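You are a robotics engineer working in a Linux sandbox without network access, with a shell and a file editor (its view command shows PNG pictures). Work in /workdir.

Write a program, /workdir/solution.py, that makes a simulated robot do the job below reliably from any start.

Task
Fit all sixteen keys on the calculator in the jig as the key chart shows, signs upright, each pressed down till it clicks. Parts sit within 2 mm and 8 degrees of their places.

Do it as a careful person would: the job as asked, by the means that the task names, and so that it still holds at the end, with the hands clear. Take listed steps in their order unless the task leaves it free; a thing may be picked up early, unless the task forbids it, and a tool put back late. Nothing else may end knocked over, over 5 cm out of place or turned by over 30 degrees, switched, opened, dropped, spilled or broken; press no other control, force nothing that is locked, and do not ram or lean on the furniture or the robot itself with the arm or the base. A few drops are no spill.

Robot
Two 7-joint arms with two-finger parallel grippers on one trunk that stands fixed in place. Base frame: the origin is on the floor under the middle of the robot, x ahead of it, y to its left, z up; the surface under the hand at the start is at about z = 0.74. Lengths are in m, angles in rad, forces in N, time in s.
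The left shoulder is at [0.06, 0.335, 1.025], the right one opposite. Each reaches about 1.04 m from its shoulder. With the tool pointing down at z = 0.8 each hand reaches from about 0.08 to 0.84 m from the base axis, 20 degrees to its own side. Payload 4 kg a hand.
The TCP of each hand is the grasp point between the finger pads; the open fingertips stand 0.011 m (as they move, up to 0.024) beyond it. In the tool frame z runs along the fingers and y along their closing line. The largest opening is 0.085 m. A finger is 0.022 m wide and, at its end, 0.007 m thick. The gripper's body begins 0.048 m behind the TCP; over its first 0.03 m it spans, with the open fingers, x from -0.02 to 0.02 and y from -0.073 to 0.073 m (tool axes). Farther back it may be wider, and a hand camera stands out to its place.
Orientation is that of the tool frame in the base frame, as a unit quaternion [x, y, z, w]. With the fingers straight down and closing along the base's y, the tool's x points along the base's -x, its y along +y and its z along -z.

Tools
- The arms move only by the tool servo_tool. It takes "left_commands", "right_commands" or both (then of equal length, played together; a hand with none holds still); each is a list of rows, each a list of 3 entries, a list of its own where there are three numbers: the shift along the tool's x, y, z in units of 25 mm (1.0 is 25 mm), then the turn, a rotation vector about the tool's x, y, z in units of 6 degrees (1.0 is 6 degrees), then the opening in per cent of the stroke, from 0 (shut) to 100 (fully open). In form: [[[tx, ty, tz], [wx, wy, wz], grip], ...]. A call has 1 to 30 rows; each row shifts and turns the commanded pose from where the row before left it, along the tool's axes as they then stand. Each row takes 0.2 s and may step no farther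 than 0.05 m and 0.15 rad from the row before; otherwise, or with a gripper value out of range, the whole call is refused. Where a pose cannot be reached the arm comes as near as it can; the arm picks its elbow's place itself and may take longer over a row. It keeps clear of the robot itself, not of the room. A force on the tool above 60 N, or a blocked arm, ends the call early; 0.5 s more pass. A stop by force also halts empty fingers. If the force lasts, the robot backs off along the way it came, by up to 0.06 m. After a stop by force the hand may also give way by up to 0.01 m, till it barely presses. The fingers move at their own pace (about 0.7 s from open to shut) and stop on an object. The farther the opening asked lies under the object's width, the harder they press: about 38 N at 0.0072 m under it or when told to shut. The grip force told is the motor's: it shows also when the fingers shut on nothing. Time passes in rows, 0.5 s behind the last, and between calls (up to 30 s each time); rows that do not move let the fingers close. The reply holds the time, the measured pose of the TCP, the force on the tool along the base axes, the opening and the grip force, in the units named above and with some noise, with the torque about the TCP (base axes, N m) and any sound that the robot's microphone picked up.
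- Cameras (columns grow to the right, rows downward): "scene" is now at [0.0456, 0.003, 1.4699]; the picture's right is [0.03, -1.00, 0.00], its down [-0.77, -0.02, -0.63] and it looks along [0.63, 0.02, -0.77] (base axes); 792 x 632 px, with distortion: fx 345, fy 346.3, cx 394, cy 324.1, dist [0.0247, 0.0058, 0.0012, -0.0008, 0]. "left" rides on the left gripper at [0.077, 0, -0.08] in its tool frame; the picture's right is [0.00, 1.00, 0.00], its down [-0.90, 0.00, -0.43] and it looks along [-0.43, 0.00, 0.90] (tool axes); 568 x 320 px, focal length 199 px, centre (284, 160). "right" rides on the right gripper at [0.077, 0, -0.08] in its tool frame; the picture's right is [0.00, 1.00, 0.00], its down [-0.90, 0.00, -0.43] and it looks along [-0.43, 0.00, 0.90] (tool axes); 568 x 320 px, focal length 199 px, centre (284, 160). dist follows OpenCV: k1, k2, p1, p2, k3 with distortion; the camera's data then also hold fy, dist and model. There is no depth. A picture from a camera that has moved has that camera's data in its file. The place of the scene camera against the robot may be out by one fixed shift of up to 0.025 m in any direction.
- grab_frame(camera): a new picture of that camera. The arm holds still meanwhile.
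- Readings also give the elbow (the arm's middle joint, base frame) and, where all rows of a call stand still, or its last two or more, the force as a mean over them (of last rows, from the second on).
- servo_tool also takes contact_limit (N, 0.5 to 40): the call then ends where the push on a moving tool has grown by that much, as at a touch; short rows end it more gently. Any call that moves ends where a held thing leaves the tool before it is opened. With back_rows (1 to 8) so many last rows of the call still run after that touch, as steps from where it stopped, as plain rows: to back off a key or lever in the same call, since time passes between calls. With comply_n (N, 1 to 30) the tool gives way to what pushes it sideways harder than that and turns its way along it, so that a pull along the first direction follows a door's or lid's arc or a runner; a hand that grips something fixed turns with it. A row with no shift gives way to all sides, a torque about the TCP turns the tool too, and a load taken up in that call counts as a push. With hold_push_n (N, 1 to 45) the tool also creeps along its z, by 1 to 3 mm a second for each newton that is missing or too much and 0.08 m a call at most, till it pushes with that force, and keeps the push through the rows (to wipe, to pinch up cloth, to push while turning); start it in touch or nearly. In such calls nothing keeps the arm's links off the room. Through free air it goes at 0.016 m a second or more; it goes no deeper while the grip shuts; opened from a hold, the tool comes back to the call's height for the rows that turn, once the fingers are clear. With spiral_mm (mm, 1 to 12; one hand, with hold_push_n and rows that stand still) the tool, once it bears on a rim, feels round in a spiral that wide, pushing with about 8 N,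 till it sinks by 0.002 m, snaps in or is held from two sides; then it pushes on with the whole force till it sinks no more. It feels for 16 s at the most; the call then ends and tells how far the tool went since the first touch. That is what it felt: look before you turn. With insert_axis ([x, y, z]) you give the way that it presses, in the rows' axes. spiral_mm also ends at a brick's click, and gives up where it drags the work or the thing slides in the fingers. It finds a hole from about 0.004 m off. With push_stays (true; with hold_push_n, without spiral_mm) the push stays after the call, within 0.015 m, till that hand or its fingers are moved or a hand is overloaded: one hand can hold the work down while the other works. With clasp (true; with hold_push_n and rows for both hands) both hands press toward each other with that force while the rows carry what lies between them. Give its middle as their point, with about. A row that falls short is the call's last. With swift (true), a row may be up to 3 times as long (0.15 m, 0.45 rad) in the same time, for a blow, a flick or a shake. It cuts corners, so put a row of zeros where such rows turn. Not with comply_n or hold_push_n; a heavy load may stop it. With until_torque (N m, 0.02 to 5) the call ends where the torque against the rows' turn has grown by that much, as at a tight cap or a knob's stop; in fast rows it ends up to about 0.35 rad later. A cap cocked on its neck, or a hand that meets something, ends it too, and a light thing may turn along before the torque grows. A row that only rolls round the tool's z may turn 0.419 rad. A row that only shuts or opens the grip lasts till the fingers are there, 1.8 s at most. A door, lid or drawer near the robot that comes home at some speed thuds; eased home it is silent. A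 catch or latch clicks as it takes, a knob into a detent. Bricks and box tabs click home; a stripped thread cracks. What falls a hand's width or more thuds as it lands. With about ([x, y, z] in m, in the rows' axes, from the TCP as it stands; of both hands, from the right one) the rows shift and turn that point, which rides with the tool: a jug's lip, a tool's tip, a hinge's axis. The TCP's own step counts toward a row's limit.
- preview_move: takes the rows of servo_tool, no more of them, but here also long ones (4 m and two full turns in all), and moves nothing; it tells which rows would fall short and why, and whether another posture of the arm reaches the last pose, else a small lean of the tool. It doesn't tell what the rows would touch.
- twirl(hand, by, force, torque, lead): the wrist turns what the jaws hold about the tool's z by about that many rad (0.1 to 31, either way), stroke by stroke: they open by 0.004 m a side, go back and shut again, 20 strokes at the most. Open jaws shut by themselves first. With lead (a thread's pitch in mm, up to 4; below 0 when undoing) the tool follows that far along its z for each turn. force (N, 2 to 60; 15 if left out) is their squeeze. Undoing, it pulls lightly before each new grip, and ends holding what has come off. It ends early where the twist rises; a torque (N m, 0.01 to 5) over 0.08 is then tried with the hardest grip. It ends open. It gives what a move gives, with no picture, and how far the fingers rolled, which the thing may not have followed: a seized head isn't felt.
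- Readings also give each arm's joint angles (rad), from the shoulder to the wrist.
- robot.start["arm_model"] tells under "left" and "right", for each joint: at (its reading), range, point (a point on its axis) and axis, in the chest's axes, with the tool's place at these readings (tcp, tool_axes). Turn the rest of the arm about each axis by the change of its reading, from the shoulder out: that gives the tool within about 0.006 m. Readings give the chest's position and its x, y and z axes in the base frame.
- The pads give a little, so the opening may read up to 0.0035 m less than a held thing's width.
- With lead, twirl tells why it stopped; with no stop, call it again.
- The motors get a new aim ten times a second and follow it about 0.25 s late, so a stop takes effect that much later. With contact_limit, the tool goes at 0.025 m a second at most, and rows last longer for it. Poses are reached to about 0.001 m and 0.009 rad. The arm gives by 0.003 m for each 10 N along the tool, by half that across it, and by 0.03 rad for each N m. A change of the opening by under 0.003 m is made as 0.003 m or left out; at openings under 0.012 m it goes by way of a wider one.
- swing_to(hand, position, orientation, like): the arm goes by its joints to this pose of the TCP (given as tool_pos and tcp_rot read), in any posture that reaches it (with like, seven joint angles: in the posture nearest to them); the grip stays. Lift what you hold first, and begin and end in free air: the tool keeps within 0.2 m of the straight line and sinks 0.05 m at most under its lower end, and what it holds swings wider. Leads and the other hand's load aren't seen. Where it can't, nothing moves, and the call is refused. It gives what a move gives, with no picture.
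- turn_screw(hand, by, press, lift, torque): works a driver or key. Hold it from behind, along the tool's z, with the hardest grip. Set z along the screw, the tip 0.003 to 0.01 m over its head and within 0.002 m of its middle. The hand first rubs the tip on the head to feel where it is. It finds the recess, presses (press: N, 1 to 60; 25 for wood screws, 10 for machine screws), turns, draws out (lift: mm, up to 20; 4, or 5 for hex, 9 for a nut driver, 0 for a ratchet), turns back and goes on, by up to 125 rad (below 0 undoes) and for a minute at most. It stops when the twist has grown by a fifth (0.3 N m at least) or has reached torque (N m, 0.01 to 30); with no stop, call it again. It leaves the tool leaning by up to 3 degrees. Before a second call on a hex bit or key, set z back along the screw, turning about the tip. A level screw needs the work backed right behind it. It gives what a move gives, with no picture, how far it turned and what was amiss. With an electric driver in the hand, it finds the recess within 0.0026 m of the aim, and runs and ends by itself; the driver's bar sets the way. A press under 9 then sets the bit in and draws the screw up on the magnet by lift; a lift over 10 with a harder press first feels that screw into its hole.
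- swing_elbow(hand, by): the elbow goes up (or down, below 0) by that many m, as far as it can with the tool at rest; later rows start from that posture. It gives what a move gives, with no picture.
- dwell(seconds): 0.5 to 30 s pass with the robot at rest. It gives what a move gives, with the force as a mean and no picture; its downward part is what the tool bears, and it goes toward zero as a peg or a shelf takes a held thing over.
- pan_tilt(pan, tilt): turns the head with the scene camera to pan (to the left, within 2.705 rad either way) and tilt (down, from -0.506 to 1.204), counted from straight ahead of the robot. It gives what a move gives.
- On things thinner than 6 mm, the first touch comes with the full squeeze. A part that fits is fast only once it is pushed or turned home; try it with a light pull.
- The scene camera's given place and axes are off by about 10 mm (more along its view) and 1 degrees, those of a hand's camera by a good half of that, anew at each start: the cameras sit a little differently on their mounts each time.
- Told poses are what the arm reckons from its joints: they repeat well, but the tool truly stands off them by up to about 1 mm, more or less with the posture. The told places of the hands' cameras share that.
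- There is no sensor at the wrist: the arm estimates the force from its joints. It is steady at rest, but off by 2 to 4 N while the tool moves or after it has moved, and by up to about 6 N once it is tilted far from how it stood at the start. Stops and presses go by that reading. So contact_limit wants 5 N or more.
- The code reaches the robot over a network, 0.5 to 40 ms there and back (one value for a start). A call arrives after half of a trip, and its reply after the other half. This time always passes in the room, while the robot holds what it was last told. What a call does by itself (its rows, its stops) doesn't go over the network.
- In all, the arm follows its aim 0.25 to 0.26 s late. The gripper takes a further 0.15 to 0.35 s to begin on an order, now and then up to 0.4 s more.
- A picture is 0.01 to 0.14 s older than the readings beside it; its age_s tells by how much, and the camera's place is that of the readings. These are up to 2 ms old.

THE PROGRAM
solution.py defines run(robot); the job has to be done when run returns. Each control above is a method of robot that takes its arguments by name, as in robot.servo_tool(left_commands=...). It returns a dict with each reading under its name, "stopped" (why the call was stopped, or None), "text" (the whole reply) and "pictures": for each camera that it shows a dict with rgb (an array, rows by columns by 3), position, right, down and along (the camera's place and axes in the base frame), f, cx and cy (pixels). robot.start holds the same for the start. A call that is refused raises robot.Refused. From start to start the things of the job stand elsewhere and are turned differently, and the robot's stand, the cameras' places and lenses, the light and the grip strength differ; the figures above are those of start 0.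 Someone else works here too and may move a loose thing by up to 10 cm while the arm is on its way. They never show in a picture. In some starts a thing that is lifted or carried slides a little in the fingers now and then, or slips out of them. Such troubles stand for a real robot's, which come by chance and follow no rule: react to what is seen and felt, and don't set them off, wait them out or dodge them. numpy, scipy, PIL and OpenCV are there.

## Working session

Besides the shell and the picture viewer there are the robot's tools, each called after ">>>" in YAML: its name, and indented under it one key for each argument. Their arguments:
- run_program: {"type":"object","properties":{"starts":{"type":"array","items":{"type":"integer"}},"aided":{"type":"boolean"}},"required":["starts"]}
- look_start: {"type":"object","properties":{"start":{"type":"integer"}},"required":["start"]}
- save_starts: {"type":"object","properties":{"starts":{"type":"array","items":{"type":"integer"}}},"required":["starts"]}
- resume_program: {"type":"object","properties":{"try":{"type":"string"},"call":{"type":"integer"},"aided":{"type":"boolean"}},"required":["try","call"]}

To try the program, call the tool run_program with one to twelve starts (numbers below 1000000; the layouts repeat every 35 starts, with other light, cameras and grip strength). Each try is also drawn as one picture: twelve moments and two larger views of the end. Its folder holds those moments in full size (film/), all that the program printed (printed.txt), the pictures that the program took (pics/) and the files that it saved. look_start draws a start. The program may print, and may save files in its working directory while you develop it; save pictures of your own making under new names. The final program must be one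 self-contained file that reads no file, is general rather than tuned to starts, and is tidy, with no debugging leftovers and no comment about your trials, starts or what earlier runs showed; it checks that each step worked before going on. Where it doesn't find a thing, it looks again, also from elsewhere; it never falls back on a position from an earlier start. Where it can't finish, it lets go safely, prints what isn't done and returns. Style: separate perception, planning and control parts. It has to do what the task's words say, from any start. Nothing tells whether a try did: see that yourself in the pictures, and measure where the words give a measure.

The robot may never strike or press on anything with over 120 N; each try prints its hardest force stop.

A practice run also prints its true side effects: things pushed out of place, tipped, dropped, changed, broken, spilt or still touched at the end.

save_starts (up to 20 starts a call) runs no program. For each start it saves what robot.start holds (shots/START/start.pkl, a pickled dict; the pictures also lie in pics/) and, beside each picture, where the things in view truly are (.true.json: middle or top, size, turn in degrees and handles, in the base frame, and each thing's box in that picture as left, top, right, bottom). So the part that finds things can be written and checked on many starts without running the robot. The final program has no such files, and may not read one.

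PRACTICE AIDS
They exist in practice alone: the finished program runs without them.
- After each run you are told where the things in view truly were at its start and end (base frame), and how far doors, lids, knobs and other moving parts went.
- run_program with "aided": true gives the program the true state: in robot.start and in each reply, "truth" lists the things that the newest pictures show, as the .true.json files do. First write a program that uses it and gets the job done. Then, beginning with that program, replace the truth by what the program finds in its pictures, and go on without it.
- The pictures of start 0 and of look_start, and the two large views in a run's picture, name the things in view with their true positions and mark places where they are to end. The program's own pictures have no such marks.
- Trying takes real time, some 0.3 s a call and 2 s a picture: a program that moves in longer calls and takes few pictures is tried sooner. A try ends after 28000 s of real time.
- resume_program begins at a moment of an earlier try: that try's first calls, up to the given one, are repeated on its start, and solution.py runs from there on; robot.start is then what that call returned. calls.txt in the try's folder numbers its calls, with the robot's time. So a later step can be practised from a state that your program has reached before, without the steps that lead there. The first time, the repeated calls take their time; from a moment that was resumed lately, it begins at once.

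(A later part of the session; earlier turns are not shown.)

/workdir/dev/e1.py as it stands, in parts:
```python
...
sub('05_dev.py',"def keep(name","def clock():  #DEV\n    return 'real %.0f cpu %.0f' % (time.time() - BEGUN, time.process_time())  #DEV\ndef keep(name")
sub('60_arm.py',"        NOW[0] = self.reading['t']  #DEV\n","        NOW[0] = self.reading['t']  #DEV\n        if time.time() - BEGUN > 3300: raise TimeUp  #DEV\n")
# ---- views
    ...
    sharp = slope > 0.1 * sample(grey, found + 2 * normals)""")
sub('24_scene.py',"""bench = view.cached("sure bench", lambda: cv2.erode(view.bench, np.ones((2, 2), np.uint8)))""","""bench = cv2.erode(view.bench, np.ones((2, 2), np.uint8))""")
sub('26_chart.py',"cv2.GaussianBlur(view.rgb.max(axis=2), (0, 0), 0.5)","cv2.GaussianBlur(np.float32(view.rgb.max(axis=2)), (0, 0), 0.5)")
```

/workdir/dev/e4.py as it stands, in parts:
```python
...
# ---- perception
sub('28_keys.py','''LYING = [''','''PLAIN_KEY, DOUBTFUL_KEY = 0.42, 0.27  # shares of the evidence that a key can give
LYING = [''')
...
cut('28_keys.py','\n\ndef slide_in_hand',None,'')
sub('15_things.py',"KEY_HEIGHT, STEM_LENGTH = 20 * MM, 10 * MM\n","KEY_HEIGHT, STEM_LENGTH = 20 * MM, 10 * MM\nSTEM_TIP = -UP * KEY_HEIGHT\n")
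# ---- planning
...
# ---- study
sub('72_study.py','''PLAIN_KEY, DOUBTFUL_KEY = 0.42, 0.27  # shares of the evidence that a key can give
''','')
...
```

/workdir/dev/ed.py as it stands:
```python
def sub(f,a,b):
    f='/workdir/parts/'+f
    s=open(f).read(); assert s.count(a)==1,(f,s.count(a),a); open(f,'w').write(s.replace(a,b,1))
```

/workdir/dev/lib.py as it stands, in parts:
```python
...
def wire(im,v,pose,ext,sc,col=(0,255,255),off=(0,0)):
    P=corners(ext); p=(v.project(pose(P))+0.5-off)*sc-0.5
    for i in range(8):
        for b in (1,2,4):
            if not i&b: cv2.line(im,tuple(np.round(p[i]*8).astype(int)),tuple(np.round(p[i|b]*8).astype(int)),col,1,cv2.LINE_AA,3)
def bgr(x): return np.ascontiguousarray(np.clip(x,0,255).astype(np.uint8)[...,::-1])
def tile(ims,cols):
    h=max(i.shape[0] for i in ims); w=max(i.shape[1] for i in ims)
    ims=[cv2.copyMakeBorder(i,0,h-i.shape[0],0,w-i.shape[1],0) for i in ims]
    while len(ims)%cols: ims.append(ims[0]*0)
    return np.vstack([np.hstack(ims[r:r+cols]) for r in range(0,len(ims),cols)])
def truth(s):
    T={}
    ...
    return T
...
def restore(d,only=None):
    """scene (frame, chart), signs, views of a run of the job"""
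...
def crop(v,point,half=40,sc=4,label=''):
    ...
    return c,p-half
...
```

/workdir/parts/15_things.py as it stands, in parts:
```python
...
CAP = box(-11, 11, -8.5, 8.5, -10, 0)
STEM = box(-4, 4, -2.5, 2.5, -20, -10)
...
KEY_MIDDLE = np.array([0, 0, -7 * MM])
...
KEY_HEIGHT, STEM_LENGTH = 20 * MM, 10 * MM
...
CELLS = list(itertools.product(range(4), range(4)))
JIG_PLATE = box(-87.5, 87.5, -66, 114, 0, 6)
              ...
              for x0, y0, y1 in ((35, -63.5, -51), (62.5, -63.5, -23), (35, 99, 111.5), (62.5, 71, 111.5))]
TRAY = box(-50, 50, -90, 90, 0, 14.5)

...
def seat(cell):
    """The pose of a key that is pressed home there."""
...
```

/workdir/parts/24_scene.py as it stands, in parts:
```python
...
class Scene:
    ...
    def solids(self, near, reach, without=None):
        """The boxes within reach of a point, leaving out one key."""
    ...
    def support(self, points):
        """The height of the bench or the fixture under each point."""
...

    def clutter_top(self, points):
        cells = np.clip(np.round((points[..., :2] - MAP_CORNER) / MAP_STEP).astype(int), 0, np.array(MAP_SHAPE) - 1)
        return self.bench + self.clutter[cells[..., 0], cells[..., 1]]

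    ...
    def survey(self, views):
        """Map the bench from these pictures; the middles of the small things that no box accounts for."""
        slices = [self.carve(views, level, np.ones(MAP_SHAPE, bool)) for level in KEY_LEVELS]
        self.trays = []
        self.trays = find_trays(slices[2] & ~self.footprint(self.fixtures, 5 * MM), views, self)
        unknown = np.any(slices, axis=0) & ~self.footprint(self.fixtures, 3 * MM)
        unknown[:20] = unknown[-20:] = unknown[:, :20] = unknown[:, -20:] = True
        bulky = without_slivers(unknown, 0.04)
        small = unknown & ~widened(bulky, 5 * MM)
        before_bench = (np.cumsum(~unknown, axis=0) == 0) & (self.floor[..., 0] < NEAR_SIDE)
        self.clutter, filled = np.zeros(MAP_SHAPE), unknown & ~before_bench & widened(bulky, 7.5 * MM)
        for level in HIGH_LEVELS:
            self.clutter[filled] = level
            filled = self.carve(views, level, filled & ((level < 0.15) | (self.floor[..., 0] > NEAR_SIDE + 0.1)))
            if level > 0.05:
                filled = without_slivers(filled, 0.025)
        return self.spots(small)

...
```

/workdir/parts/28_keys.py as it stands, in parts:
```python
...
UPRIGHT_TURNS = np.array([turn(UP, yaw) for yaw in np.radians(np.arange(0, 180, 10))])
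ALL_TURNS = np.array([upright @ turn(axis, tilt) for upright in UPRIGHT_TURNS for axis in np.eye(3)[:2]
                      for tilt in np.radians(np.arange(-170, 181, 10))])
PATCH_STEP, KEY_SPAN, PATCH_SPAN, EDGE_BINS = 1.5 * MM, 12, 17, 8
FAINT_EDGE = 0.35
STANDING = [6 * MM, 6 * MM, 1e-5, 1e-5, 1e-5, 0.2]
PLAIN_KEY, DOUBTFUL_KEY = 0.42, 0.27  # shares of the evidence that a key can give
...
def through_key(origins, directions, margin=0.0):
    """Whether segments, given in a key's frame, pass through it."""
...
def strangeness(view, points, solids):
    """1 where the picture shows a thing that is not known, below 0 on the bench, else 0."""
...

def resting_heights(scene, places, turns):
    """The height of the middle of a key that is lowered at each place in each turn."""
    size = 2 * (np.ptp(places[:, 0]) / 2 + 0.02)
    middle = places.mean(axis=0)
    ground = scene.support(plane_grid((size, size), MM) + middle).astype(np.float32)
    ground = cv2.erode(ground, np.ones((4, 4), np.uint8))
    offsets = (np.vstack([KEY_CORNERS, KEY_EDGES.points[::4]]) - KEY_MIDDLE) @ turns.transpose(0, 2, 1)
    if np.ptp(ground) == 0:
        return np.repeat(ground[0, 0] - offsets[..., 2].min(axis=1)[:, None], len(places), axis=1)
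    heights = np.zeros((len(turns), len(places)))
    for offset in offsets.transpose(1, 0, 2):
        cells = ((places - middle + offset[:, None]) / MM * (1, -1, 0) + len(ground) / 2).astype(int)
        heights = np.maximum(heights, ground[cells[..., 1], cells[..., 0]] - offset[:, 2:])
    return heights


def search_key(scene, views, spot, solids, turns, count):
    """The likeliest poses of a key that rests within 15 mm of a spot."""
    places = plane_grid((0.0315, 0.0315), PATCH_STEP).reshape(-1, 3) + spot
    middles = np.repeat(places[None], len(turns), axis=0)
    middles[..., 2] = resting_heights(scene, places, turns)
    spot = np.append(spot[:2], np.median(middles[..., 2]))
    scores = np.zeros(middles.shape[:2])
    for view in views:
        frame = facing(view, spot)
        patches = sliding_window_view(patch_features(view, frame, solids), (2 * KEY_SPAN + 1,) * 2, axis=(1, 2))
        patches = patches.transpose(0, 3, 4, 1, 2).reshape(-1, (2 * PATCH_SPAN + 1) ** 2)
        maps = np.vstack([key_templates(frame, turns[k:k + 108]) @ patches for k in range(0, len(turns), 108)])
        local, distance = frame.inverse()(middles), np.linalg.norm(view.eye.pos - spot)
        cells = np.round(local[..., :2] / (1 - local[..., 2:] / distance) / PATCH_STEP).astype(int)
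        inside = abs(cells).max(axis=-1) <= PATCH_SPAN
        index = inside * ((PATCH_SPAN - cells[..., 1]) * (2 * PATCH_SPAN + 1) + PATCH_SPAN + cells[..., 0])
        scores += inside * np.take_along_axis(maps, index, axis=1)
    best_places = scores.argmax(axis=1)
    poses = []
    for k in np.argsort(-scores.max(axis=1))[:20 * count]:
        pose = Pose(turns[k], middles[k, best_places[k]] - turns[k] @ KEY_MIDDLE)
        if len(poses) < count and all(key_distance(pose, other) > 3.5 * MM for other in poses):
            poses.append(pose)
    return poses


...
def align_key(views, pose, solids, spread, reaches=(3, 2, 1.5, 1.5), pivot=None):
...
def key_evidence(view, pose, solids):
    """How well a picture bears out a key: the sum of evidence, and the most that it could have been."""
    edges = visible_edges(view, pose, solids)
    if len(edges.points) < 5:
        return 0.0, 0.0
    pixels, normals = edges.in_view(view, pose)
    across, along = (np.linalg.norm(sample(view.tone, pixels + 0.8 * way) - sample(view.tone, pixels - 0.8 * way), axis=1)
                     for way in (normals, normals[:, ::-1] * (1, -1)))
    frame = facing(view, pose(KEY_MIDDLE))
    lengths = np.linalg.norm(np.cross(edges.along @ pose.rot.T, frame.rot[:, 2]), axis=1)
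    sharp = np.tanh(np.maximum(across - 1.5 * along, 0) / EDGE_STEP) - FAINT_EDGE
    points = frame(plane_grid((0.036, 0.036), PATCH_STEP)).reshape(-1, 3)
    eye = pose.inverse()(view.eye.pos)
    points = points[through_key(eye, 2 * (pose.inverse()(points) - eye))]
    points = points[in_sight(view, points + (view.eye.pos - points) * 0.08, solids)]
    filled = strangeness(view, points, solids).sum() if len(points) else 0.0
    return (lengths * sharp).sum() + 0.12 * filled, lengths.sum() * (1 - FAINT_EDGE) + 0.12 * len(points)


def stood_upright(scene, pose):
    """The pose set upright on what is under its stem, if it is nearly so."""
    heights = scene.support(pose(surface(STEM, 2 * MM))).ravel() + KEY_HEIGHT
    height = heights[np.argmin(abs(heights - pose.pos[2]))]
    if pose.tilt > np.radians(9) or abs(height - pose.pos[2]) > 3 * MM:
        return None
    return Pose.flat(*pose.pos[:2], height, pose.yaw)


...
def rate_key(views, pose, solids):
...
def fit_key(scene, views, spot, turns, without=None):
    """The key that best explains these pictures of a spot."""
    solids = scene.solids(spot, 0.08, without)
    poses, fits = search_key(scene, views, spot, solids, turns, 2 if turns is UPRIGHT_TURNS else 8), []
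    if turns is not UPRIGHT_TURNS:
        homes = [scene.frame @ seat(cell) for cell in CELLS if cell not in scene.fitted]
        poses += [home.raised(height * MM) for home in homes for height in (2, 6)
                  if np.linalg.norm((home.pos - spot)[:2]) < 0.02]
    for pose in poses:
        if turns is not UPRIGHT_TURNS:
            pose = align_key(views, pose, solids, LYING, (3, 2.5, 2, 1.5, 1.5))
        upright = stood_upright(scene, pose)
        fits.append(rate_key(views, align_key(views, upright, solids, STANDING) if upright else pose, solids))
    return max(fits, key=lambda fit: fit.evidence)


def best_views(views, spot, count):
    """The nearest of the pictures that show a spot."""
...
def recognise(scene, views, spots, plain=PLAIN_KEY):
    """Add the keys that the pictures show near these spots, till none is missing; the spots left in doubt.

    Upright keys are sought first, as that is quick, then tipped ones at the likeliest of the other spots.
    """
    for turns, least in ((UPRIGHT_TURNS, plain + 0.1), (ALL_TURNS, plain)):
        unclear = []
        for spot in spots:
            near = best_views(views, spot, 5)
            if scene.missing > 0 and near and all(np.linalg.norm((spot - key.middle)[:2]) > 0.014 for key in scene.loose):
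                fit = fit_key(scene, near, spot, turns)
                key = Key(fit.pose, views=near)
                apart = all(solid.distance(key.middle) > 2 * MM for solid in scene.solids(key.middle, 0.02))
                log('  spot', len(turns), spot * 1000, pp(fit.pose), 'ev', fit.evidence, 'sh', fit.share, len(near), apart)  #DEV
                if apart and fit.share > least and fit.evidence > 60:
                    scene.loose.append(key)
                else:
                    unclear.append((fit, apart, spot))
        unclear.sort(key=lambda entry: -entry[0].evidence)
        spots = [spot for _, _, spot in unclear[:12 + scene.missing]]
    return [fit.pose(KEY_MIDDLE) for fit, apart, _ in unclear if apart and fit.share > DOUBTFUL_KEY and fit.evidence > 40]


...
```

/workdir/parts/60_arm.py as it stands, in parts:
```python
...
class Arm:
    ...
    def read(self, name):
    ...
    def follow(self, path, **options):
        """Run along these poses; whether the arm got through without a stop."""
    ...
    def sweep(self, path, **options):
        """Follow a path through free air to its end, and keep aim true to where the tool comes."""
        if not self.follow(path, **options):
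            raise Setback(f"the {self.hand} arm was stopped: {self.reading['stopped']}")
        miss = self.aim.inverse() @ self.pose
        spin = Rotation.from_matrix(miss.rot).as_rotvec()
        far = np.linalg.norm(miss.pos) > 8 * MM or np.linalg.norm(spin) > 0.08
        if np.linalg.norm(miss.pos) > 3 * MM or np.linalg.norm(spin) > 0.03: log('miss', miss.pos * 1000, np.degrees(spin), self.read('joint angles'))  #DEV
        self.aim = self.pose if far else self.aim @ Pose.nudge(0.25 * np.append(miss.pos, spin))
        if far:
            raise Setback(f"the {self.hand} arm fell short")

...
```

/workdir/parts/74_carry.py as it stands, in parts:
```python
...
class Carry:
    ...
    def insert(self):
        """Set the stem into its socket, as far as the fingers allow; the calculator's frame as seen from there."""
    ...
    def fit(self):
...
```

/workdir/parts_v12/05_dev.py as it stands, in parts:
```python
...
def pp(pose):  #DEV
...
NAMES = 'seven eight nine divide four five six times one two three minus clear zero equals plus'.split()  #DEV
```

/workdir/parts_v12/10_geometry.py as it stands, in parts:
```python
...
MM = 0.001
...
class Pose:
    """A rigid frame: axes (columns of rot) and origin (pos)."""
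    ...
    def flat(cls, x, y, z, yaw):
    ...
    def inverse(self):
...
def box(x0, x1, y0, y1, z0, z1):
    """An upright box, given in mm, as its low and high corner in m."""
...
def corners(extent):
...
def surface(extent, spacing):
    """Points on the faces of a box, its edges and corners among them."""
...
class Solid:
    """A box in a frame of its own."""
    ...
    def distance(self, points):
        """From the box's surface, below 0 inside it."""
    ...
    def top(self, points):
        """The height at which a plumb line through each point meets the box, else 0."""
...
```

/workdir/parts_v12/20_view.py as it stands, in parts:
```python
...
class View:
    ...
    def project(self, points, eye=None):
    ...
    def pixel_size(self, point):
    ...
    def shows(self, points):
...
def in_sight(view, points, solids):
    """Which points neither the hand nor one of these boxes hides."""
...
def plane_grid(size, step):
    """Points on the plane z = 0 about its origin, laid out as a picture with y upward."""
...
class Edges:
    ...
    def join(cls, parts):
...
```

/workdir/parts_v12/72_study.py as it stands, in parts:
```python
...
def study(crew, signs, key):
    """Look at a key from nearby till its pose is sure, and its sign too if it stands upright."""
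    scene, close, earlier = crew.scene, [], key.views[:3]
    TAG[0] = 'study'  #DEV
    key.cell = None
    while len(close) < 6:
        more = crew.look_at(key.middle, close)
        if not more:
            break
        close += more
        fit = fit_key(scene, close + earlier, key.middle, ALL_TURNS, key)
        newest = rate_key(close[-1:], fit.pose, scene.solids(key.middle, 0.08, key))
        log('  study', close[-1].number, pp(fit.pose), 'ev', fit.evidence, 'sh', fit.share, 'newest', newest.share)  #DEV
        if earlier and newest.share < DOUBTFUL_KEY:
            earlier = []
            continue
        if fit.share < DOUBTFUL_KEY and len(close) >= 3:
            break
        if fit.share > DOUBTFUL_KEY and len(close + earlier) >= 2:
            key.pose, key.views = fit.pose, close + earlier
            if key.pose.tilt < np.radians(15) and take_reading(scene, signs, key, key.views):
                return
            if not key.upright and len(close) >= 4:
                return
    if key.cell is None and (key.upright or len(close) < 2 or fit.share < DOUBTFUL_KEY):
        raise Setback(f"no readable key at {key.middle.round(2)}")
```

View /workdir/v/a.png

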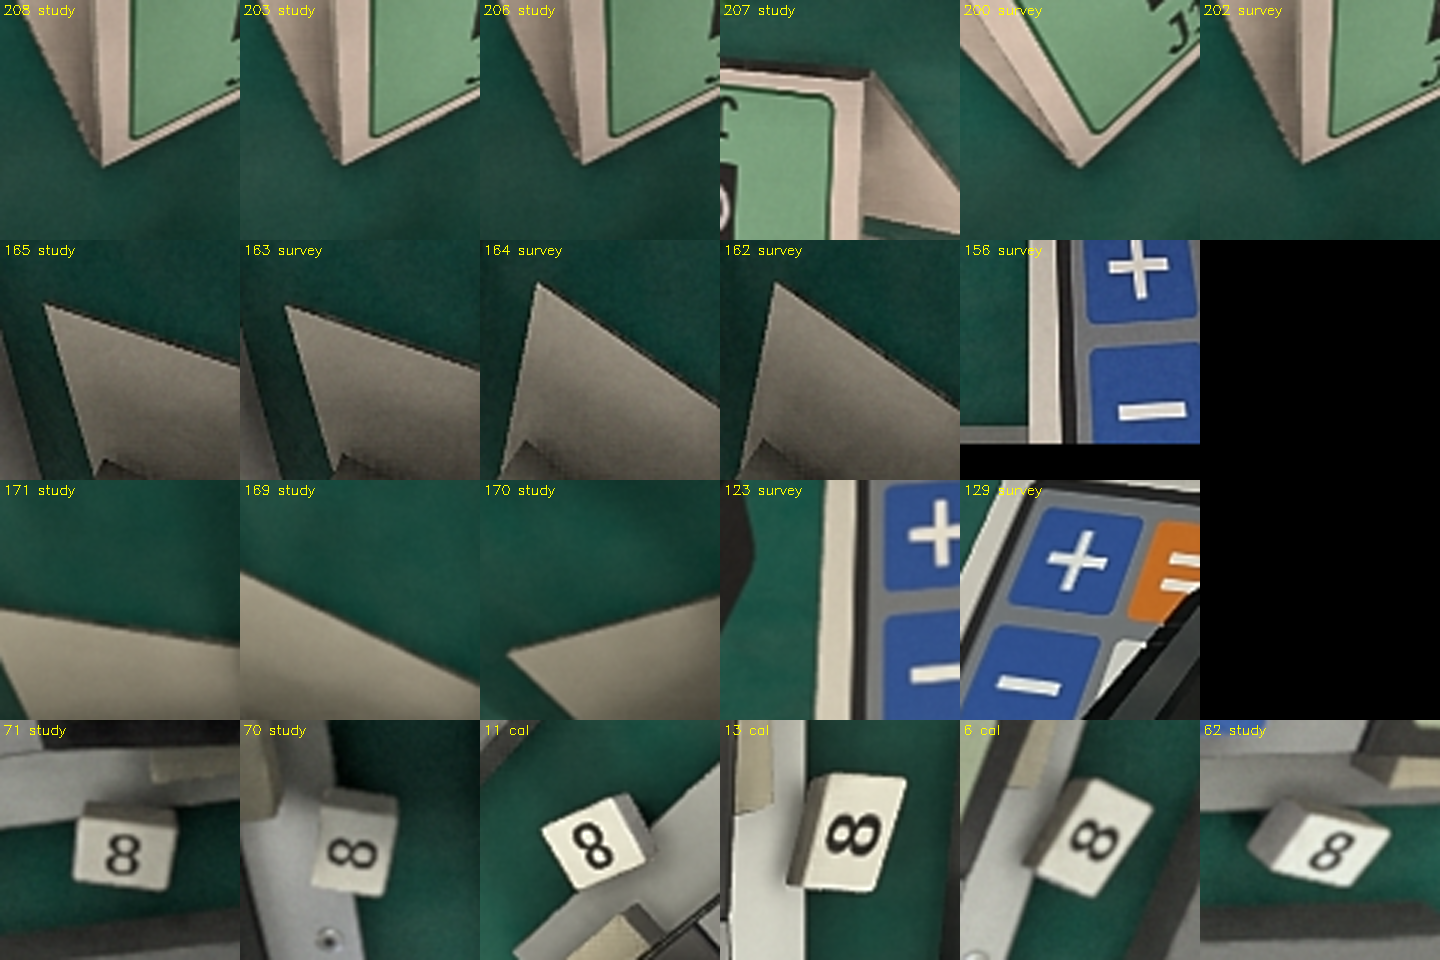

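```bash
cd /workdir && cat > dev/t11.py <<'E'
exec(open('/workdir/dev/lib.py').read())
log=lambda *a:None
scene,signs,V=restore('runs/014_start48',[70,71])
pose=Pose.flat(.7086,-.1415,.7592,np.radians(-15)); ims=[]
for v in V:
    c,off=crop(v,pose.pos,40,4); wire(c,v,pose,CAP,4,off=off); 
    ims+=[bgr(v.rgb),cv2.cvtColor((v.bench*255).astype(np.uint8),cv2.COLOR_GRAY2BGR),c]
    print(key_evidence(v,pose,scene.solids(pose.pos,.08)))
cv2.imwrite('v/a.png',tile(ims,3))
E
python3 dev/t11.py
python3 - <<'E'
import glob,re,numpy as np
up=[];tp=[];nw=[]
for f in glob.glob('/workdir/runs/01[24]*/log.txt'):
    L=[l for l in open(f) if ' study ' in l or ' plan ' in l]
    for a,b in zip(L,L[1:]):
        if ' plan ' in b and ' study ' in a:
            m=re.search(r't(\d+)\) ev (\S+) sh (\S+) newest (\S+)',a); (up if int(m[1])<7 else tp).append(float(m[3])); nw.append(float(m[4]))
for n,x in (('up',up),('tipped',tp),('newest',nw)): print(n,len(x),np.sort(x)[:14],np.median(x))
E
```

```text
(np.float64(-7.399494012195339), np.float64(58.72023530952052))
(np.float64(43.28577665465046), np.float64(60.658984668046685))
up 236 [0.38 0.46 0.48 0.5  0.52 0.53 0.53 0.53 0.54 0.55 0.55 0.55 0.55 0.56] 0.8
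tipped 99 [0.34 0.37 0.38 0.45 0.46 0.49 0.5  0.52 0.55 0.56 0.59 0.62 0.62 0.63] 0.67
newest 335 [0.3  0.31 0.32 0.38 0.42 0.46 0.46 0.48 0.49 0.5  0.5  0.5  0.5  0.51] 0.75
```

View /workdir/v/a.png

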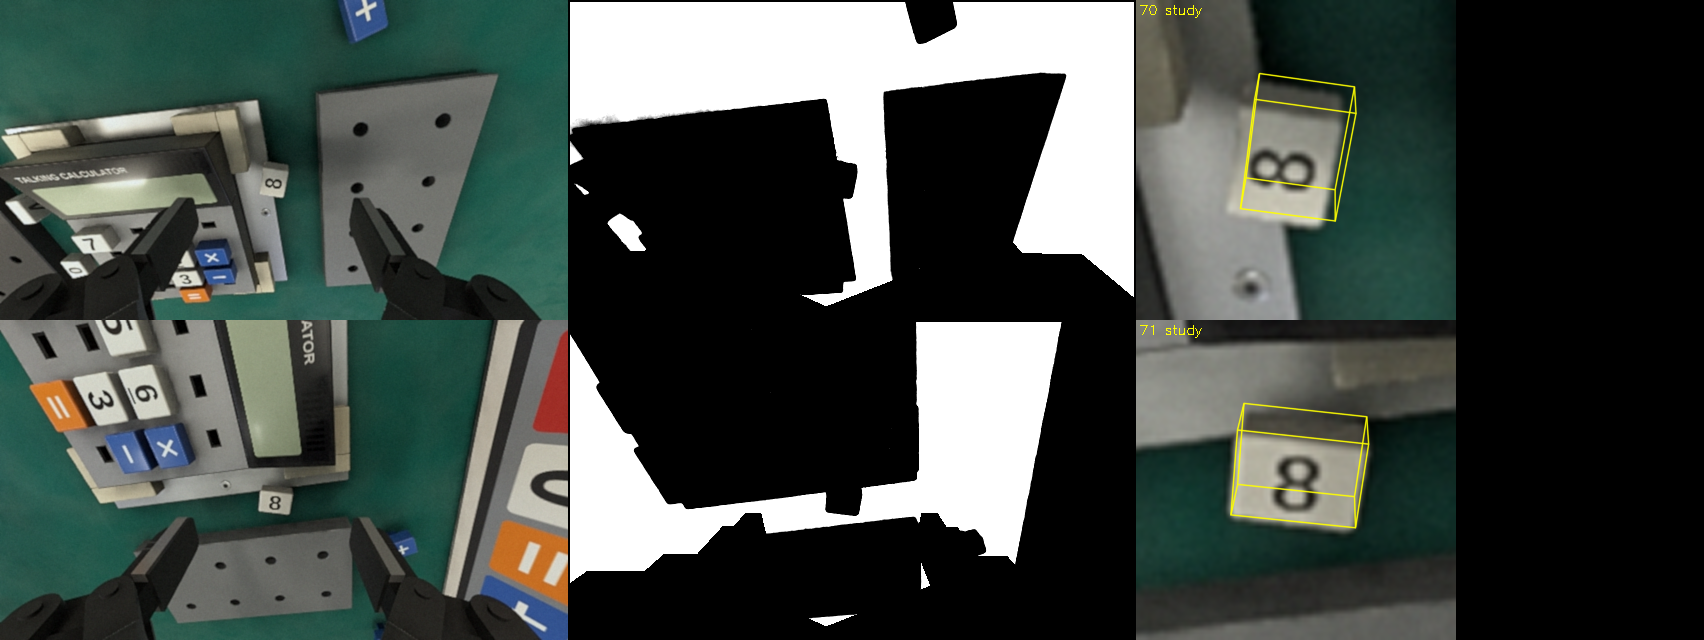

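```bash
cd /workdir && grep -v "  spot" runs/014_start48/log.txt | grep -m1 -B5 "study 70" | cut -c1-150; python3 - <<'E'
import glob,json,os
pics=[p for p in sorted(glob.glob('/workdir/runs/014_start48/pics/*.json'),key=lambda p:int(os.path.basename(p).split('_')[0])) if not os.path.basename(p).startswith('000') and 'scene' not in p]
for n in (68,69,70,71,72): j=json.load(open(pics[n])); print(os.path.basename(pics[n]),j.get('age_s'),j['position'])
E
n=$(ls runs/014_start48/pics | grep -v "^000\|scene\|json" | sort -n | sed -n 71p | cut -d_ -f1); awk -v n=$n '$1+0>=n-4 && $1+0<=n+3' runs/014_start48/calls.txt | cut -c1-200; head -3 runs/014_start48/calls.txt | cut -c1-200
```

```text
 409.4   deeper 4.15 [-3.4, 1.4, 3.4]
 414.7 heard snap
 414.7   press -0.1 [ 1.28 -0.47] [-3.8, 0.0, 9.3] ['snap']
 415.4 FITTED clear 9 real 697 cpu 42
 415.4 KEY (708.6 -141.5 759.2 y-15 t0)
 416.8   study 70 (708.6 -141.4 759.2 y164 t0) ev 146.43 sh 0.59 newest -0.13
412_right.json 0.13 [0.7581, -0.3032, 0.8927]
416_right.json 0.114 [0.6915, -0.0104, 0.8889]
430_right.json 0.116 [0.7851, -0.1498, 0.881]
433_right.json 0.111 [0.7201, -0.0651, 0.8804]
436_right.json 0.122 [0.7294, -0.0659, 0.8988]
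426 447.3 s servo_tool
427 447.4 s grab_frame
428 447.4 s preview_move
429 448.7 s servo_tool
430 448.7 s grab_frame
431 448.8 s preview_move
432 450.0 s servo_tool
433 450.0 s grab_frame
1 3.1 s servo_tool
2 5.5 s servo_tool
3 9.4 s swing_to
```

```bash
cd /workdir && python3 - <<'E'
import glob,re,numpy as np
rows=[]
for f in sorted(glob.glob('/workdir/runs/01[234]*/log.txt')):
    L=[l for l in open(f) if 'trim' not in l]
    for i,l in enumerate(L):
        if ' hover ' in l:
            s=[float(x) for x in re.search(r'slide \[(.*?)\]',l)[1].split()]; gap=float(l.split()[-1])
            across=s[0] if gap<20 else s[1]; along=s[1] if gap<20 else s[0]
            j=i+1; push=[];pr=[]
            while j<len(L) and not re.search('FITTED|SETBACK',L[j]):
                if ' push ' in L[j] and 'more' not in L[j]: push.append(float(L[j].split()[2]))
                if ' press ' in L[j]: pr.append(float(L[j].split()[2]))
                j+=1
            rows.append((across,along,len(push),len(pr)))
            if abs(across)>0.8 or len(push)>1 or len(pr)>1: print(f.split('/')[-2],l.split()[0],l.split()[2],'across',across,'along',along,'gap',gap,'push',push,'press',pr,L[j].split()[1:3] if j<len(L) else '')
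r=np.array(rows); print(len(r),'across mean/sd',r[:,0].mean(),r[:,0].std(),'along',r[:,1].mean(),r[:,1].std())
E
grep -A14 "604.0 survey" runs/014_start53/log.txt | grep -v spot | head -3 | cut -c1-120; grep -B8 "FITTED plus" runs/014_start53/log.txt | head -1;  grep "KEY" runs/014_start53/log.txt | sed -n 13,24p
```

```text
012_start42 568.6 111 across 0.93 along -0.13 gap 17.3 push [3.22] press [-0.55] ['FITTED', 'times']
012_start47 316.4 57 across 0.93 along -0.4 gap 17.1 push [2.54] press [-0.44] ['FITTED', 'minus']
012_start54 506.1 92 across 0.27 along -0.13 gap 22.0 push [3.52] press [3.1, -0.42] ['FITTED', 'eight']
013_start38 226.6 44 across -0.13 along -0.13 gap 16.9 push [3.84] press [3.75, -0.25] ['FITTED', 'clear']
014_start48 282.1 53 across -0.27 along -0.27 gap 17.2 push [1.42, 2.72] press [0.01] ['FITTED', 'minus']
014_start48 567.1 99 across -0.53 along -0.13 gap 22.1 push [2.84] press [4.06, -0.07] ['FITTED', 'nine']
014_start53 519.2 86 across -0.93 along 0.53 gap 22.0 push [3.78] press [-6.94] ['SETBACK', 'a']
014_start53 810.0 127 across -0.67 along -0.53 gap 22.0 push [2.81] press [3.5, -0.4] ['FITTED', 'minus']
014_start55 299.8 50 across -0.53 along -0.13 gap 22.0 push [1.28, 0.98, 3.17] press [-0.52] ['FITTED', 'equals']
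014_start55 782.2 116 across -1.47 along 0.0 gap 22.0 push [] press [] ['SETBACK', 'a']
014_start55 1031.7 151 across 0.27 along -0.13 gap 17.2 push [4.26] press [1.21, -0.58] ['FITTED', 'minus']
014_start63 384.7 81 across -0.27 along 0.27 gap 21.9 push [0.26, 0.46, 0.86] press [-0.22] ['FITTED', 'clear']
014_start63 507.7 93 across 1.87 along 0.53 gap 21.9 push [] press [] ['SETBACK', 'a']
014_start63 609.0 113 across -0.13 along 0.27 gap 21.9 push [2.45] press [4.59, 0.02] ['FITTED', 'two']
014_start64 490.6 85 across 0.53 along -0.13 gap 17.3 push [0.75, 3.05] press [-0.25] ['FITTED', 'divide']
014_start70 160.3 39 across 0.93 along 0.13 gap 17.2 push [2.18] press [0.1] ['FITTED', 'times']
014_start77 186.3 41 across 2.27 along -0.4 gap 16.8 push [] press [] ['SETBACK', 'a']
014_start77 516.3 96 across 1.07 along 0.27 gap 21.9 push [3.23] press [-0.28] ['FITTED', 'clear']
014_start77 603.6 108 across 0.67 along 0.13 gap 16.8 push [1.99] press [3.17, 0.09] ['FITTED', 'times']
014_start89 139.6 34 across 1.6 along 0.13 gap 16.7 push [] press [] ['SETBACK', 'a']
014_start89 409.9 78 across 1.47 along -0.13 gap 16.7 push [] press [] ['SETBACK', 'a']
014_start89 617.4 114 across 0.4 along 0.0 gap 22.0 push [3.24] press [4.78, -0.12] ['FITTED', 'eight']
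226 across mean/sd 0.0547787610619469 0.43197446938884565 along -0.054469026548672576 0.22895671696673403
 604.0 survey 12 views 4 keys ['(630.3 264.6 739.8 y90 t0)', '(622.5 -76.7 739.8 y-90 t0)'] real 1002 cpu 82
 604.0 park right [0.403, 1.272, 0.665, 0.52, -0.773, 0.948, -1.656]
 881.1   gripped 17.2 30.1 [ 0.22  0.15 -0.71]
 724.8 KEY (430.1 134.7 759.8 y145 t0)
 783.7 KEY (768.1 -73.4 759.8 y113 t0)
 826.4 KEY (516.2 57.8 751.1 y91 t59)
 861.0 KEY (447.4 -9.5 759.2 y45 t0)
 896.5 KEY (544.9 341.6 747.9 y10 t89)
 942.8 KEY (447.2 -9.4 759.5 y150 t0)
1029.5 KEY (982.8 -22.5 752.5 y7 t44)
1489.2 KEY (989.5 -23.3 754.2 y8 t45)
```

```bash
cd /workdir && python3 - <<'E'
import sys; sys.path.insert(0,'/workdir/dev')
from ed import sub
sub('15_things.py','TRAY = box(-50, 50, -90, 90, 0, 14.5)','TRAY = box(-50, 50, -90, 90, 0, 15)')
sub('28_keys.py','''def search_key(scene, views, spot, solids, turns, count):
    """The likeliest poses of a key that rests within 15 mm of a spot."""''','''def search_key(scene, views, spot, solids, turns, count, sunk=0.0):
    """The likeliest poses of a key that rests within 15 mm of a spot, sunk so far into what is under it."""''')
sub('28_keys.py','''resting_heights(scene, places, turns)
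    spot =''','''resting_heights(scene, places, turns) - sunk
    spot =''')
sub('28_keys.py','''    points = frame(plane_grid((0.036, 0.036), PATCH_STEP)).reshape(-1, 3)
    eye = pose.inverse()(view.eye.pos)
    points = points[through_key(eye, 2 * (pose.inverse()(points) - eye))]
    points = points[in_sight(view, points + (view.eye.pos - points) * 0.08, solids)]
    filled = strangeness(view, points, solids).sum() if len(points) else 0.0
    return (lengths * sharp).sum() + 0.12 * filled, lengths.sum() * (1 - FAINT_EDGE) + 0.12 * len(points)
''','''    points = frame(plane_grid((0.048, 0.048), PATCH_STEP)).reshape(-1, 3)
    eye = pose.inverse()(view.eye.pos)
    seen = in_sight(view, points + (view.eye.pos - points) * 0.08, solids)
    on, near, around = (seen & through_key(eye, 2 * (pose.inverse()(points) - eye), margin * MM) for margin in (0, 2, 7))
    strange = strangeness(view, points, solids)
    filled = strange[on].sum() - np.maximum(strange[around & ~near], 0).sum()
    return (lengths * sharp).sum() + 0.12 * filled, lengths.sum() * (1 - FAINT_EDGE) + 0.12 * on.sum()
''')
sub('28_keys.py','''    """How well a picture bears out a key: the sum of evidence, and the most that it could have been."""''','''    """How well a picture bears out a key: the sum of evidence, and the most that it could have been.

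    Sharp edges and something unknown within its outline speak for it, something unknown around it against.
    """''')
sub('28_keys.py','''    """The pose set upright on what is under its stem, if it is nearly so."""
    heights = scene.support(pose(surface(STEM, 2 * MM))).ravel() + KEY_HEIGHT
''','''    """The pose set upright on what is under its stem, or in a tray's hole, if it is nearly so."""
    heights = scene.support(pose(surface(STEM, 2 * MM))).ravel() + KEY_HEIGHT
    if scene.on_tray(pose.pos):
        heights = np.append(heights, scene.bench + TRAY[1, 2] + KEY_HEIGHT - STEM_LENGTH)
''')
sub('28_keys.py','''    if turns is not UPRIGHT_TURNS:
        homes =''','''    if scene.on_tray(spot):
        poses += search_key(scene, views, spot, solids, UPRIGHT_TURNS, 2, STEM_LENGTH)
    if turns is not UPRIGHT_TURNS:
        homes =''')
sub('24_scene.py','''    def clutter_top(self''','''    def on_tray(self, point):
        return any(tray.top(point) > 0 for tray in self.trays)

    def clutter_top(self''')
sub('28_keys.py','if scene.missing > 0 and near and all(','if scene.missing > 0 and len(near) > 1 and all(')
sub('28_keys.py','solid.distance(key.middle) > 2 * MM for','solid.distance(key.middle) > MM for')
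sub('60_arm.py','''        """Follow a path through free air to its end, and keep aim true to where the tool comes."""
        if not self.follow(path, **options):''','''        """Follow a path through free air and settle at its end; keep aim true to where the tool comes."""
        if not self.follow(path + path[-1:], **options):''')
sub('72_study.py','''        if fit.share > DOUBTFUL_KEY and len(close + earlier) >= 2:''','''        if fit.share > (DOUBTFUL_KEY if len(close) >= 4 else PLAIN_KEY + 0.06) and len(close + earlier) >= 2:''')
E
cat > dev/t12.py <<'E'
exec(open('/workdir/dev/lib.py').read())
log=lambda *a:None
def pick(d,f):
    VV=pickle.load(open(d+'/views.pkl','rb')); return restore(d,[n for n,v in enumerate(VV) if f(n,v)])
def first(d):
    VV=pickle.load(open(d+'/views.pkl','rb')); t=[float(l.split()[0]) for l in open(d+'/log.txt') if ' survey ' in l][0]
    scene,signs,V=restore(d,[n for n,v in enumerate(VV) if v['t']<=t and v['tag'] in('cal','survey')][:26])
    recognise(scene,V,scene.survey(V)); return scene,signs,V
if __name__=='__main__':
  for d,pt,t0,t1 in (('runs/014_start55',(0.773,-0.318,0.755),1300,1417),('runs/014_start53',(0.98,-0.022,0.75),950,1032),('runs/014_start55',(0.601,-0.051,0.765),150,254),('runs/014_start53',(0.688,-0.1,0.765),604,725)):
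    scene,signs,V=first(d); print(d,len(scene.loose),'keys; shares',np.sort([rate_key(k.views,k.pose,scene.solids(k.middle,.08,k)).share for k in scene.loose]))
    scene.loose=[]
    _,_,V=pick(d,lambda n,v:t0<v['t']<t1); pt=np.array(pt)
    for T in (UPRIGHT_TURNS,ALL_TURNS):
        f=fit_key(scene,best_views(V,pt,5),pt,T); print('   ',pp(f.pose),round(f.evidence),round(f.share,2))
E
python3 dev/t12.py
```

```text
runs/014_start55 15 keys; shares [0.52 0.54 0.57 0.62 0.68 0.73 0.75 0.79 0.79 0.8  0.82 0.83 0.84 0.85 0.91]
    (773.0 -318.8 760.0 y90 t0) 30 0.09
    (775.6 -316.0 756.0 y1 t9) 45 0.15
runs/014_start53 13 keys; shares [0.45 0.46 0.46 0.51 0.52 0.57 0.59 0.61 0.62 0.69 0.72 0.77 0.78]
    (979.0 -23.6 759.8 y4 t0) -57 -0.17
    (985.3 -27.8 758.2 y4 t44) -25 -0.08
runs/014_start55 15 keys; shares [0.52 0.54 0.57 0.62 0.68 0.73 0.75 0.79 0.79 0.8  0.82 0.83 0.84 0.85 0.91]
    (600.7 -50.5 765.0 y88 t0) 95 0.3
    (600.7 -50.5 765.0 y88 t0) 95 0.3
runs/014_start53 13 keys; shares [0.45 0.46 0.46 0.51 0.52 0.57 0.59 0.61 0.62 0.69 0.72 0.77 0.78]
    (687.6 -100.1 764.8 y97 t0) 106 0.33
    (687.6 -100.1 764.8 y97 t0) 106 0.34
```

```bash
cd /workdir && grep "  spot" runs/014_start53/log.txt | awk '$1<110' | awk '{print $(NF-2)}' | head -24 | tr '\n' ' '; cat > dev/t13.py <<'E'
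exec(open('/workdir/dev/t12.py').read().split("if __name__")[0])
scene,signs,V=first('runs/014_start53')
ims=[]
for v in (V[14],V[17],V[22]): ims+=[bgr(v.rgb),cv2.cvtColor((v.bench*255).astype(np.uint8),cv2.COLOR_GRAY2BGR)]
cv2.imwrite('v/a.png',tile(ims,2))
E
python3 dev/t13.py
```

```text
0.45 0.48 0.52 0.37 0.59 0.69 0.65 0.33 0.62 0.08 0.57 0.47 0.51 0.77 0.72 0.78 0.15 0.44 0.05 0.04 -0.59 0.18 0.44 0.0 
```

View /workdir/v/a.png

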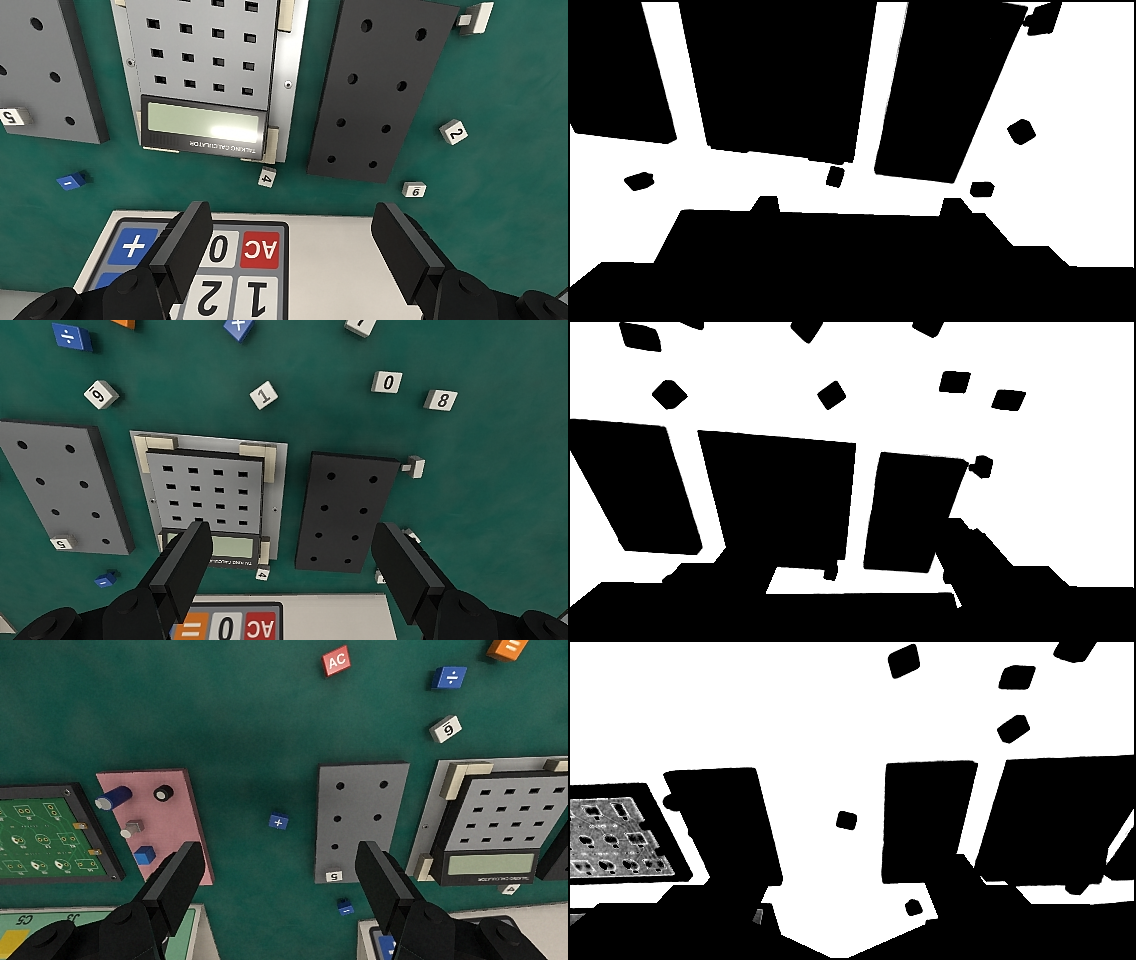

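```bash
cd /workdir && sed -i 's/            if level > 0.05:/            if level > 0.06:/' parts/24_scene.py && cat > dev/t13.py <<'E'
exec(open('/workdir/dev/t12.py').read().split("if __name__")[0])
d=sys.argv[1]; scene,signs,V=first(d); T=truth(int(d.split('start')[1]))
print('age',[json.load(open(v.file[:-4]+'.json'))['age_s'] for v in V[:6]])
ks=[]
for t in T.values():
    if t['tilt']==0: ks.append(Pose.flat(t['centre'][0],t['centre'][1],t['centre'][2]+.010,np.radians(t['yaw'])))
for v in V:
    out=[]
    for p in ks:
        if v.shows(p(corners(CAP))).all() and v.pixel_size(p.pos)<1.6e-3:
            q=align_key([v],p,scene.fixtures,STANDING); out.append(v.project(q.pos)-v.project(p.pos))
    if out: print(v.number,v.camera.hand[0],v.tag,len(out),np.median(out,0).round(1),end=' | ')
E
python3 dev/t13.py runs/014_start53; echo; python3 dev/t13.py runs/014_start48; grep calibrated runs/014_start{53,48}/log.txt
```

```text
age [0.113, 0.13, 0.125, 0.107, 0.134, 0.127]
1 r cal 3 [1.2 0.2] | 2 r cal 5 [1.3 0.2] | 3 r cal 2 [-1.9 -0.8] | 4 r cal 5 [-0.8 -0.7] | 5 r cal 3 [-2.1  0. ] | 6 r cal 5 [-1.2  1.1] | 7 r cal 7 [-1.9  1.3] | 8 l cal 6 [ 0.1 -0.8] | 9 l cal 4 [-0.3 -0.4] | 10 l cal 3 [-0.7 -0.5] | 11 l cal 3 [ 0.2 -0.7] | 12 l cal 7 [0.7 0.4] | 13 l cal 3 [0.8 1.1] | 14 l cal 4 [-0.6  0.1] | 18 l survey 4 [-1.4  0.2] | 19 l survey 3 [-1.7 -1.5] | 20 l survey 4 [-1.1 -0.7] | 21 l survey 7 [-0.6 -0.6] | 22 l survey 9 [-0.8 -0.3] | 23 l survey 6 [ 0.2 -0.1] | 24 r survey 5 [-0.8 -0.3] | 25 r survey 2 [-1.4  1.2] | 26 r survey 7 [-1.5 -0.2] | 27 r survey 7 [-0.9 -0.3] | 28 r survey 9 [-1.1 -0.4] | 29 r survey 7 [-2.5  0.4] | 
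age [0.138, 0.134, 0.137, 0.123, 0.11, 0.12]
1 r cal 3 [-0.2  0.1] | 2 r cal 5 [-0.7  0.6] | 3 r cal 3 [-2.1  0.6] | 4 r cal 6 [0.8 0.9] | 5 r cal 6 [ 1.8 -1.1] | 6 r cal 5 [ 1.3 -0.8] | 7 r cal 5 [-1.4 -1.8] | 8 l cal 4 [0.1 0.5] | 9 l cal 3 [-0.3 -0.4] | 10 l cal 3 [-2.  -0.3] | 11 l cal 3 [ 0.  -0.3] | 12 l cal 5 [-0.3 -1.2] | 13 l cal 5 [ 0.6 -1.5] | 14 l cal 6 [2.1 0.4] | 19 r survey 5 [-0.2 -0.6] | 20 r survey 4 [-1.4 -0.4] | 21 r survey 4 [-1.3 -0.6] | 22 r survey 9 [-1.4 -0.2] | 23 r survey 8 [-0.8 -0. ] | 24 r survey 5 [-2.7  0.1] | 25 l survey 4 [-0.1  1.9] | 26 l survey 1 [0.4 0.8] | 27 l survey 4 [ 0.3 -0. ] | 28 l survey 8 [-0.6  0.7] | 29 l survey 9 [-0.3  0.4] | 30 l survey 8 [1.6 1.1] | runs/014_start53/log.txt:  33.3 calibrated right (597.7 100.0 739.8 y-90 t0) -90.3 0.3 [  3.34  -2.02   6.23 -11.78  -5.67   0.77] 7 7
runs/014_start53/log.txt:  62.5 calibrated left (598.0 100.6 739.8 y-90 t0) -89.94 0.25 [-4.01  0.65 10.73 -6.05 -3.28 -7.31] 7 7
runs/014_start48/log.txt:  41.5 calibrated right (648.8 -50.7 739.2 y-90 t0) -89.98 0.41 [ 6.29  2.68  6.15  2.58 -5.67 -3.36] 7 7
runs/014_start48/log.txt:  70.4 calibrated left (648.7 -50.4 740.1 y-90 t0) -89.84 0.23 [-2.99  1.61  4.09  2.   -2.06 -2.62] 7 7
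```

```bash
cd /workdir && python3 - <<'E'
import sys; sys.path.insert(0,'/workdir/dev')
from ed import sub
sub('28_keys.py','''    return (lengths * sharp).sum() + 0.12 * filled, lengths.sum() * (1 - FAINT_EDGE) + 0.12 * on.sum()
''','''    return (lengths * sharp).sum() + 0.12 * filled, lengths.sum() * (1 - FAINT_EDGE) + 0.12 * (on & (strange != 0)).sum()
''')
E
grep -c comb runs/01[012]*/log.txt; cat > dev/t14.py <<'E'
exec(open('/workdir/dev/t12.py').read().split("if __name__")[0])
d,t0,t1=sys.argv[1],float(sys.argv[2]),float(sys.argv[3])
scene,signs,V=first(d)
names=[l.split()[2] for l in open(d+'/log.txt') if ' FITTED ' in l and float(l.split()[0])<t0]
scene.fitted={CELLS[NAMES.index(n)]:scene.frame@seat(CELLS[NAMES.index(n)]) for n in names}
if names: scene.loose=[]
_,_,V=pick(d,lambda n,v:t0<v['t']<t1 and v['tag']=='comb')
for area in [Solid(scene.frame,JIG_PLATE)]+scene.trays:
    middle=area.pose(area.extent.mean(axis=0))
    spots=plane_grid(np.ptp(area.extent,axis=0)[:2]+0.014,0.028).reshape(-1,3)@area.pose.rot.T+middle
    spots[:,2]=scene.support(spots)+0.01
    for T in (UPRIGHT_TURNS,ALL_TURNS):
        R=[]
        for s in spots:
            near=best_views(V,s,5)
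            if len(near)<2: continue
            f=fit_key(scene,near,s,T); m=f.pose(KEY_MIDDLE)
            if all(x.distance(m)>MM for x in scene.solids(m,.02)): R.append(f)
        R.sort(key=lambda f:-f.share); print(len(T),' '.join('%s %.0f %.2f;'%(pp(f.pose),f.evidence,f.share) for f in R[:4]))
E
(python3 dev/t14.py runs/014_start55 108 254 > v/a.txt & python3 dev/t14.py runs/014_start53 604 725 > v/b.txt; wait); cat v/a.txt; echo; cat v/b.txt
```

```text
runs/010_start1/log.txt:0
runs/011_start1/log.txt:0
runs/012_start35/log.txt:0
runs/012_start37/log.txt:0
runs/012_start42/log.txt:0
runs/012_start47/log.txt:0
runs/012_start54/log.txt:0
runs/012_start57/log.txt:0
18 (665.0 31.1 783.9 y0 t0) -20 -0.11; (568.5 152.1 786.0 y92 t0) -24 -0.13; (579.4 30.6 766.0 y-0 t0) -25 -0.14; (622.9 169.2 766.0 y-0 t0) -29 -0.15;
1296 (639.6 49.1 776.5 y90 t71) 6 0.03; (568.6 31.4 769.9 y2 t25) -2 -0.01; (687.2 127.2 776.0 y90 t171) -4 -0.02; (662.9 186.0 756.2 y0 t84) -6 -0.03;
18 (692.9 306.0 765.0 y88 t0) -66 -0.34; (551.5 308.4 765.0 y91 t0) -54 -0.34; (550.8 242.6 765.0 y88 t0) -65 -0.34; (610.0 234.1 765.0 y-1 t0) -63 -0.35;
1296 (545.8 301.6 768.6 y97 t38) -54 -0.31; (692.7 306.9 764.5 y81 t9) -57 -0.33; (692.8 307.2 764.3 y82 t10) -57 -0.33; (550.8 242.6 765.0 y88 t0) -65 -0.34;
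18 (600.7 -50.5 765.0 y88 t0) 95 0.48; (600.5 -50.6 765.0 y87 t0) 79 0.40; (603.5 -48.5 765.0 y-2 t0) 6 0.03; (604.8 -50.6 765.0 y87 t0) -6 -0.03;
1296 (600.7 -50.5 765.0 y88 t0) 95 0.48; (600.5 -50.6 765.0 y87 t0) 80 0.40; (603.4 -48.6 765.0 y-3 t0) 7 0.04; (604.7 -50.7 765.0 y86 t0) -7 -0.04;

18 (581.2 120.9 795.8 y88 t0) 10 0.05; (580.5 141.8 795.8 y93 t0) -2 -0.01; (613.3 86.2 795.8 y89 t0) -3 -0.01; (640.1 59.2 785.8 y91 t0) -4 -0.02;
1296 (627.7 141.0 786.0 y90 t60) 33 0.14; (571.4 32.1 777.8 y-0 t0) 13 0.07; (640.2 85.9 789.5 y90 t61) 10 0.04; (640.2 85.9 789.6 y90 t61) 7 0.03;
18 (700.7 295.7 764.8 y86 t0) -68 -0.34; (547.3 321.9 754.8 y100 t0) -68 -0.34; (700.4 232.9 764.8 y91 t0) -68 -0.34; (700.0 233.1 764.8 y91 t0) -68 -0.35;
1296 (551.2 324.5 765.1 y99 t35) -61 -0.24; (707.7 289.7 766.4 y80 t47) -59 -0.26; (688.2 246.1 774.6 y90 t44) -68 -0.33; (696.4 246.5 765.4 y93 t43) -64 -0.34;
18 (687.6 -100.1 764.8 y98 t0) 107 0.54; (687.6 -100.2 764.8 y97 t0) 101 0.51; (688.4 -100.5 764.8 y91 t0) 48 0.25; (690.4 -101.7 764.8 y8 t0) 14 0.07;
1296 (687.6 -100.1 764.8 y97 t0) 106 0.54; (687.6 -100.1 764.8 y97 t0) 106 0.54; (687.9 -99.8 753.7 y-81 t175) 65 0.26; (690.4 -101.6 764.8 y8 t0) 14 0.07;
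```

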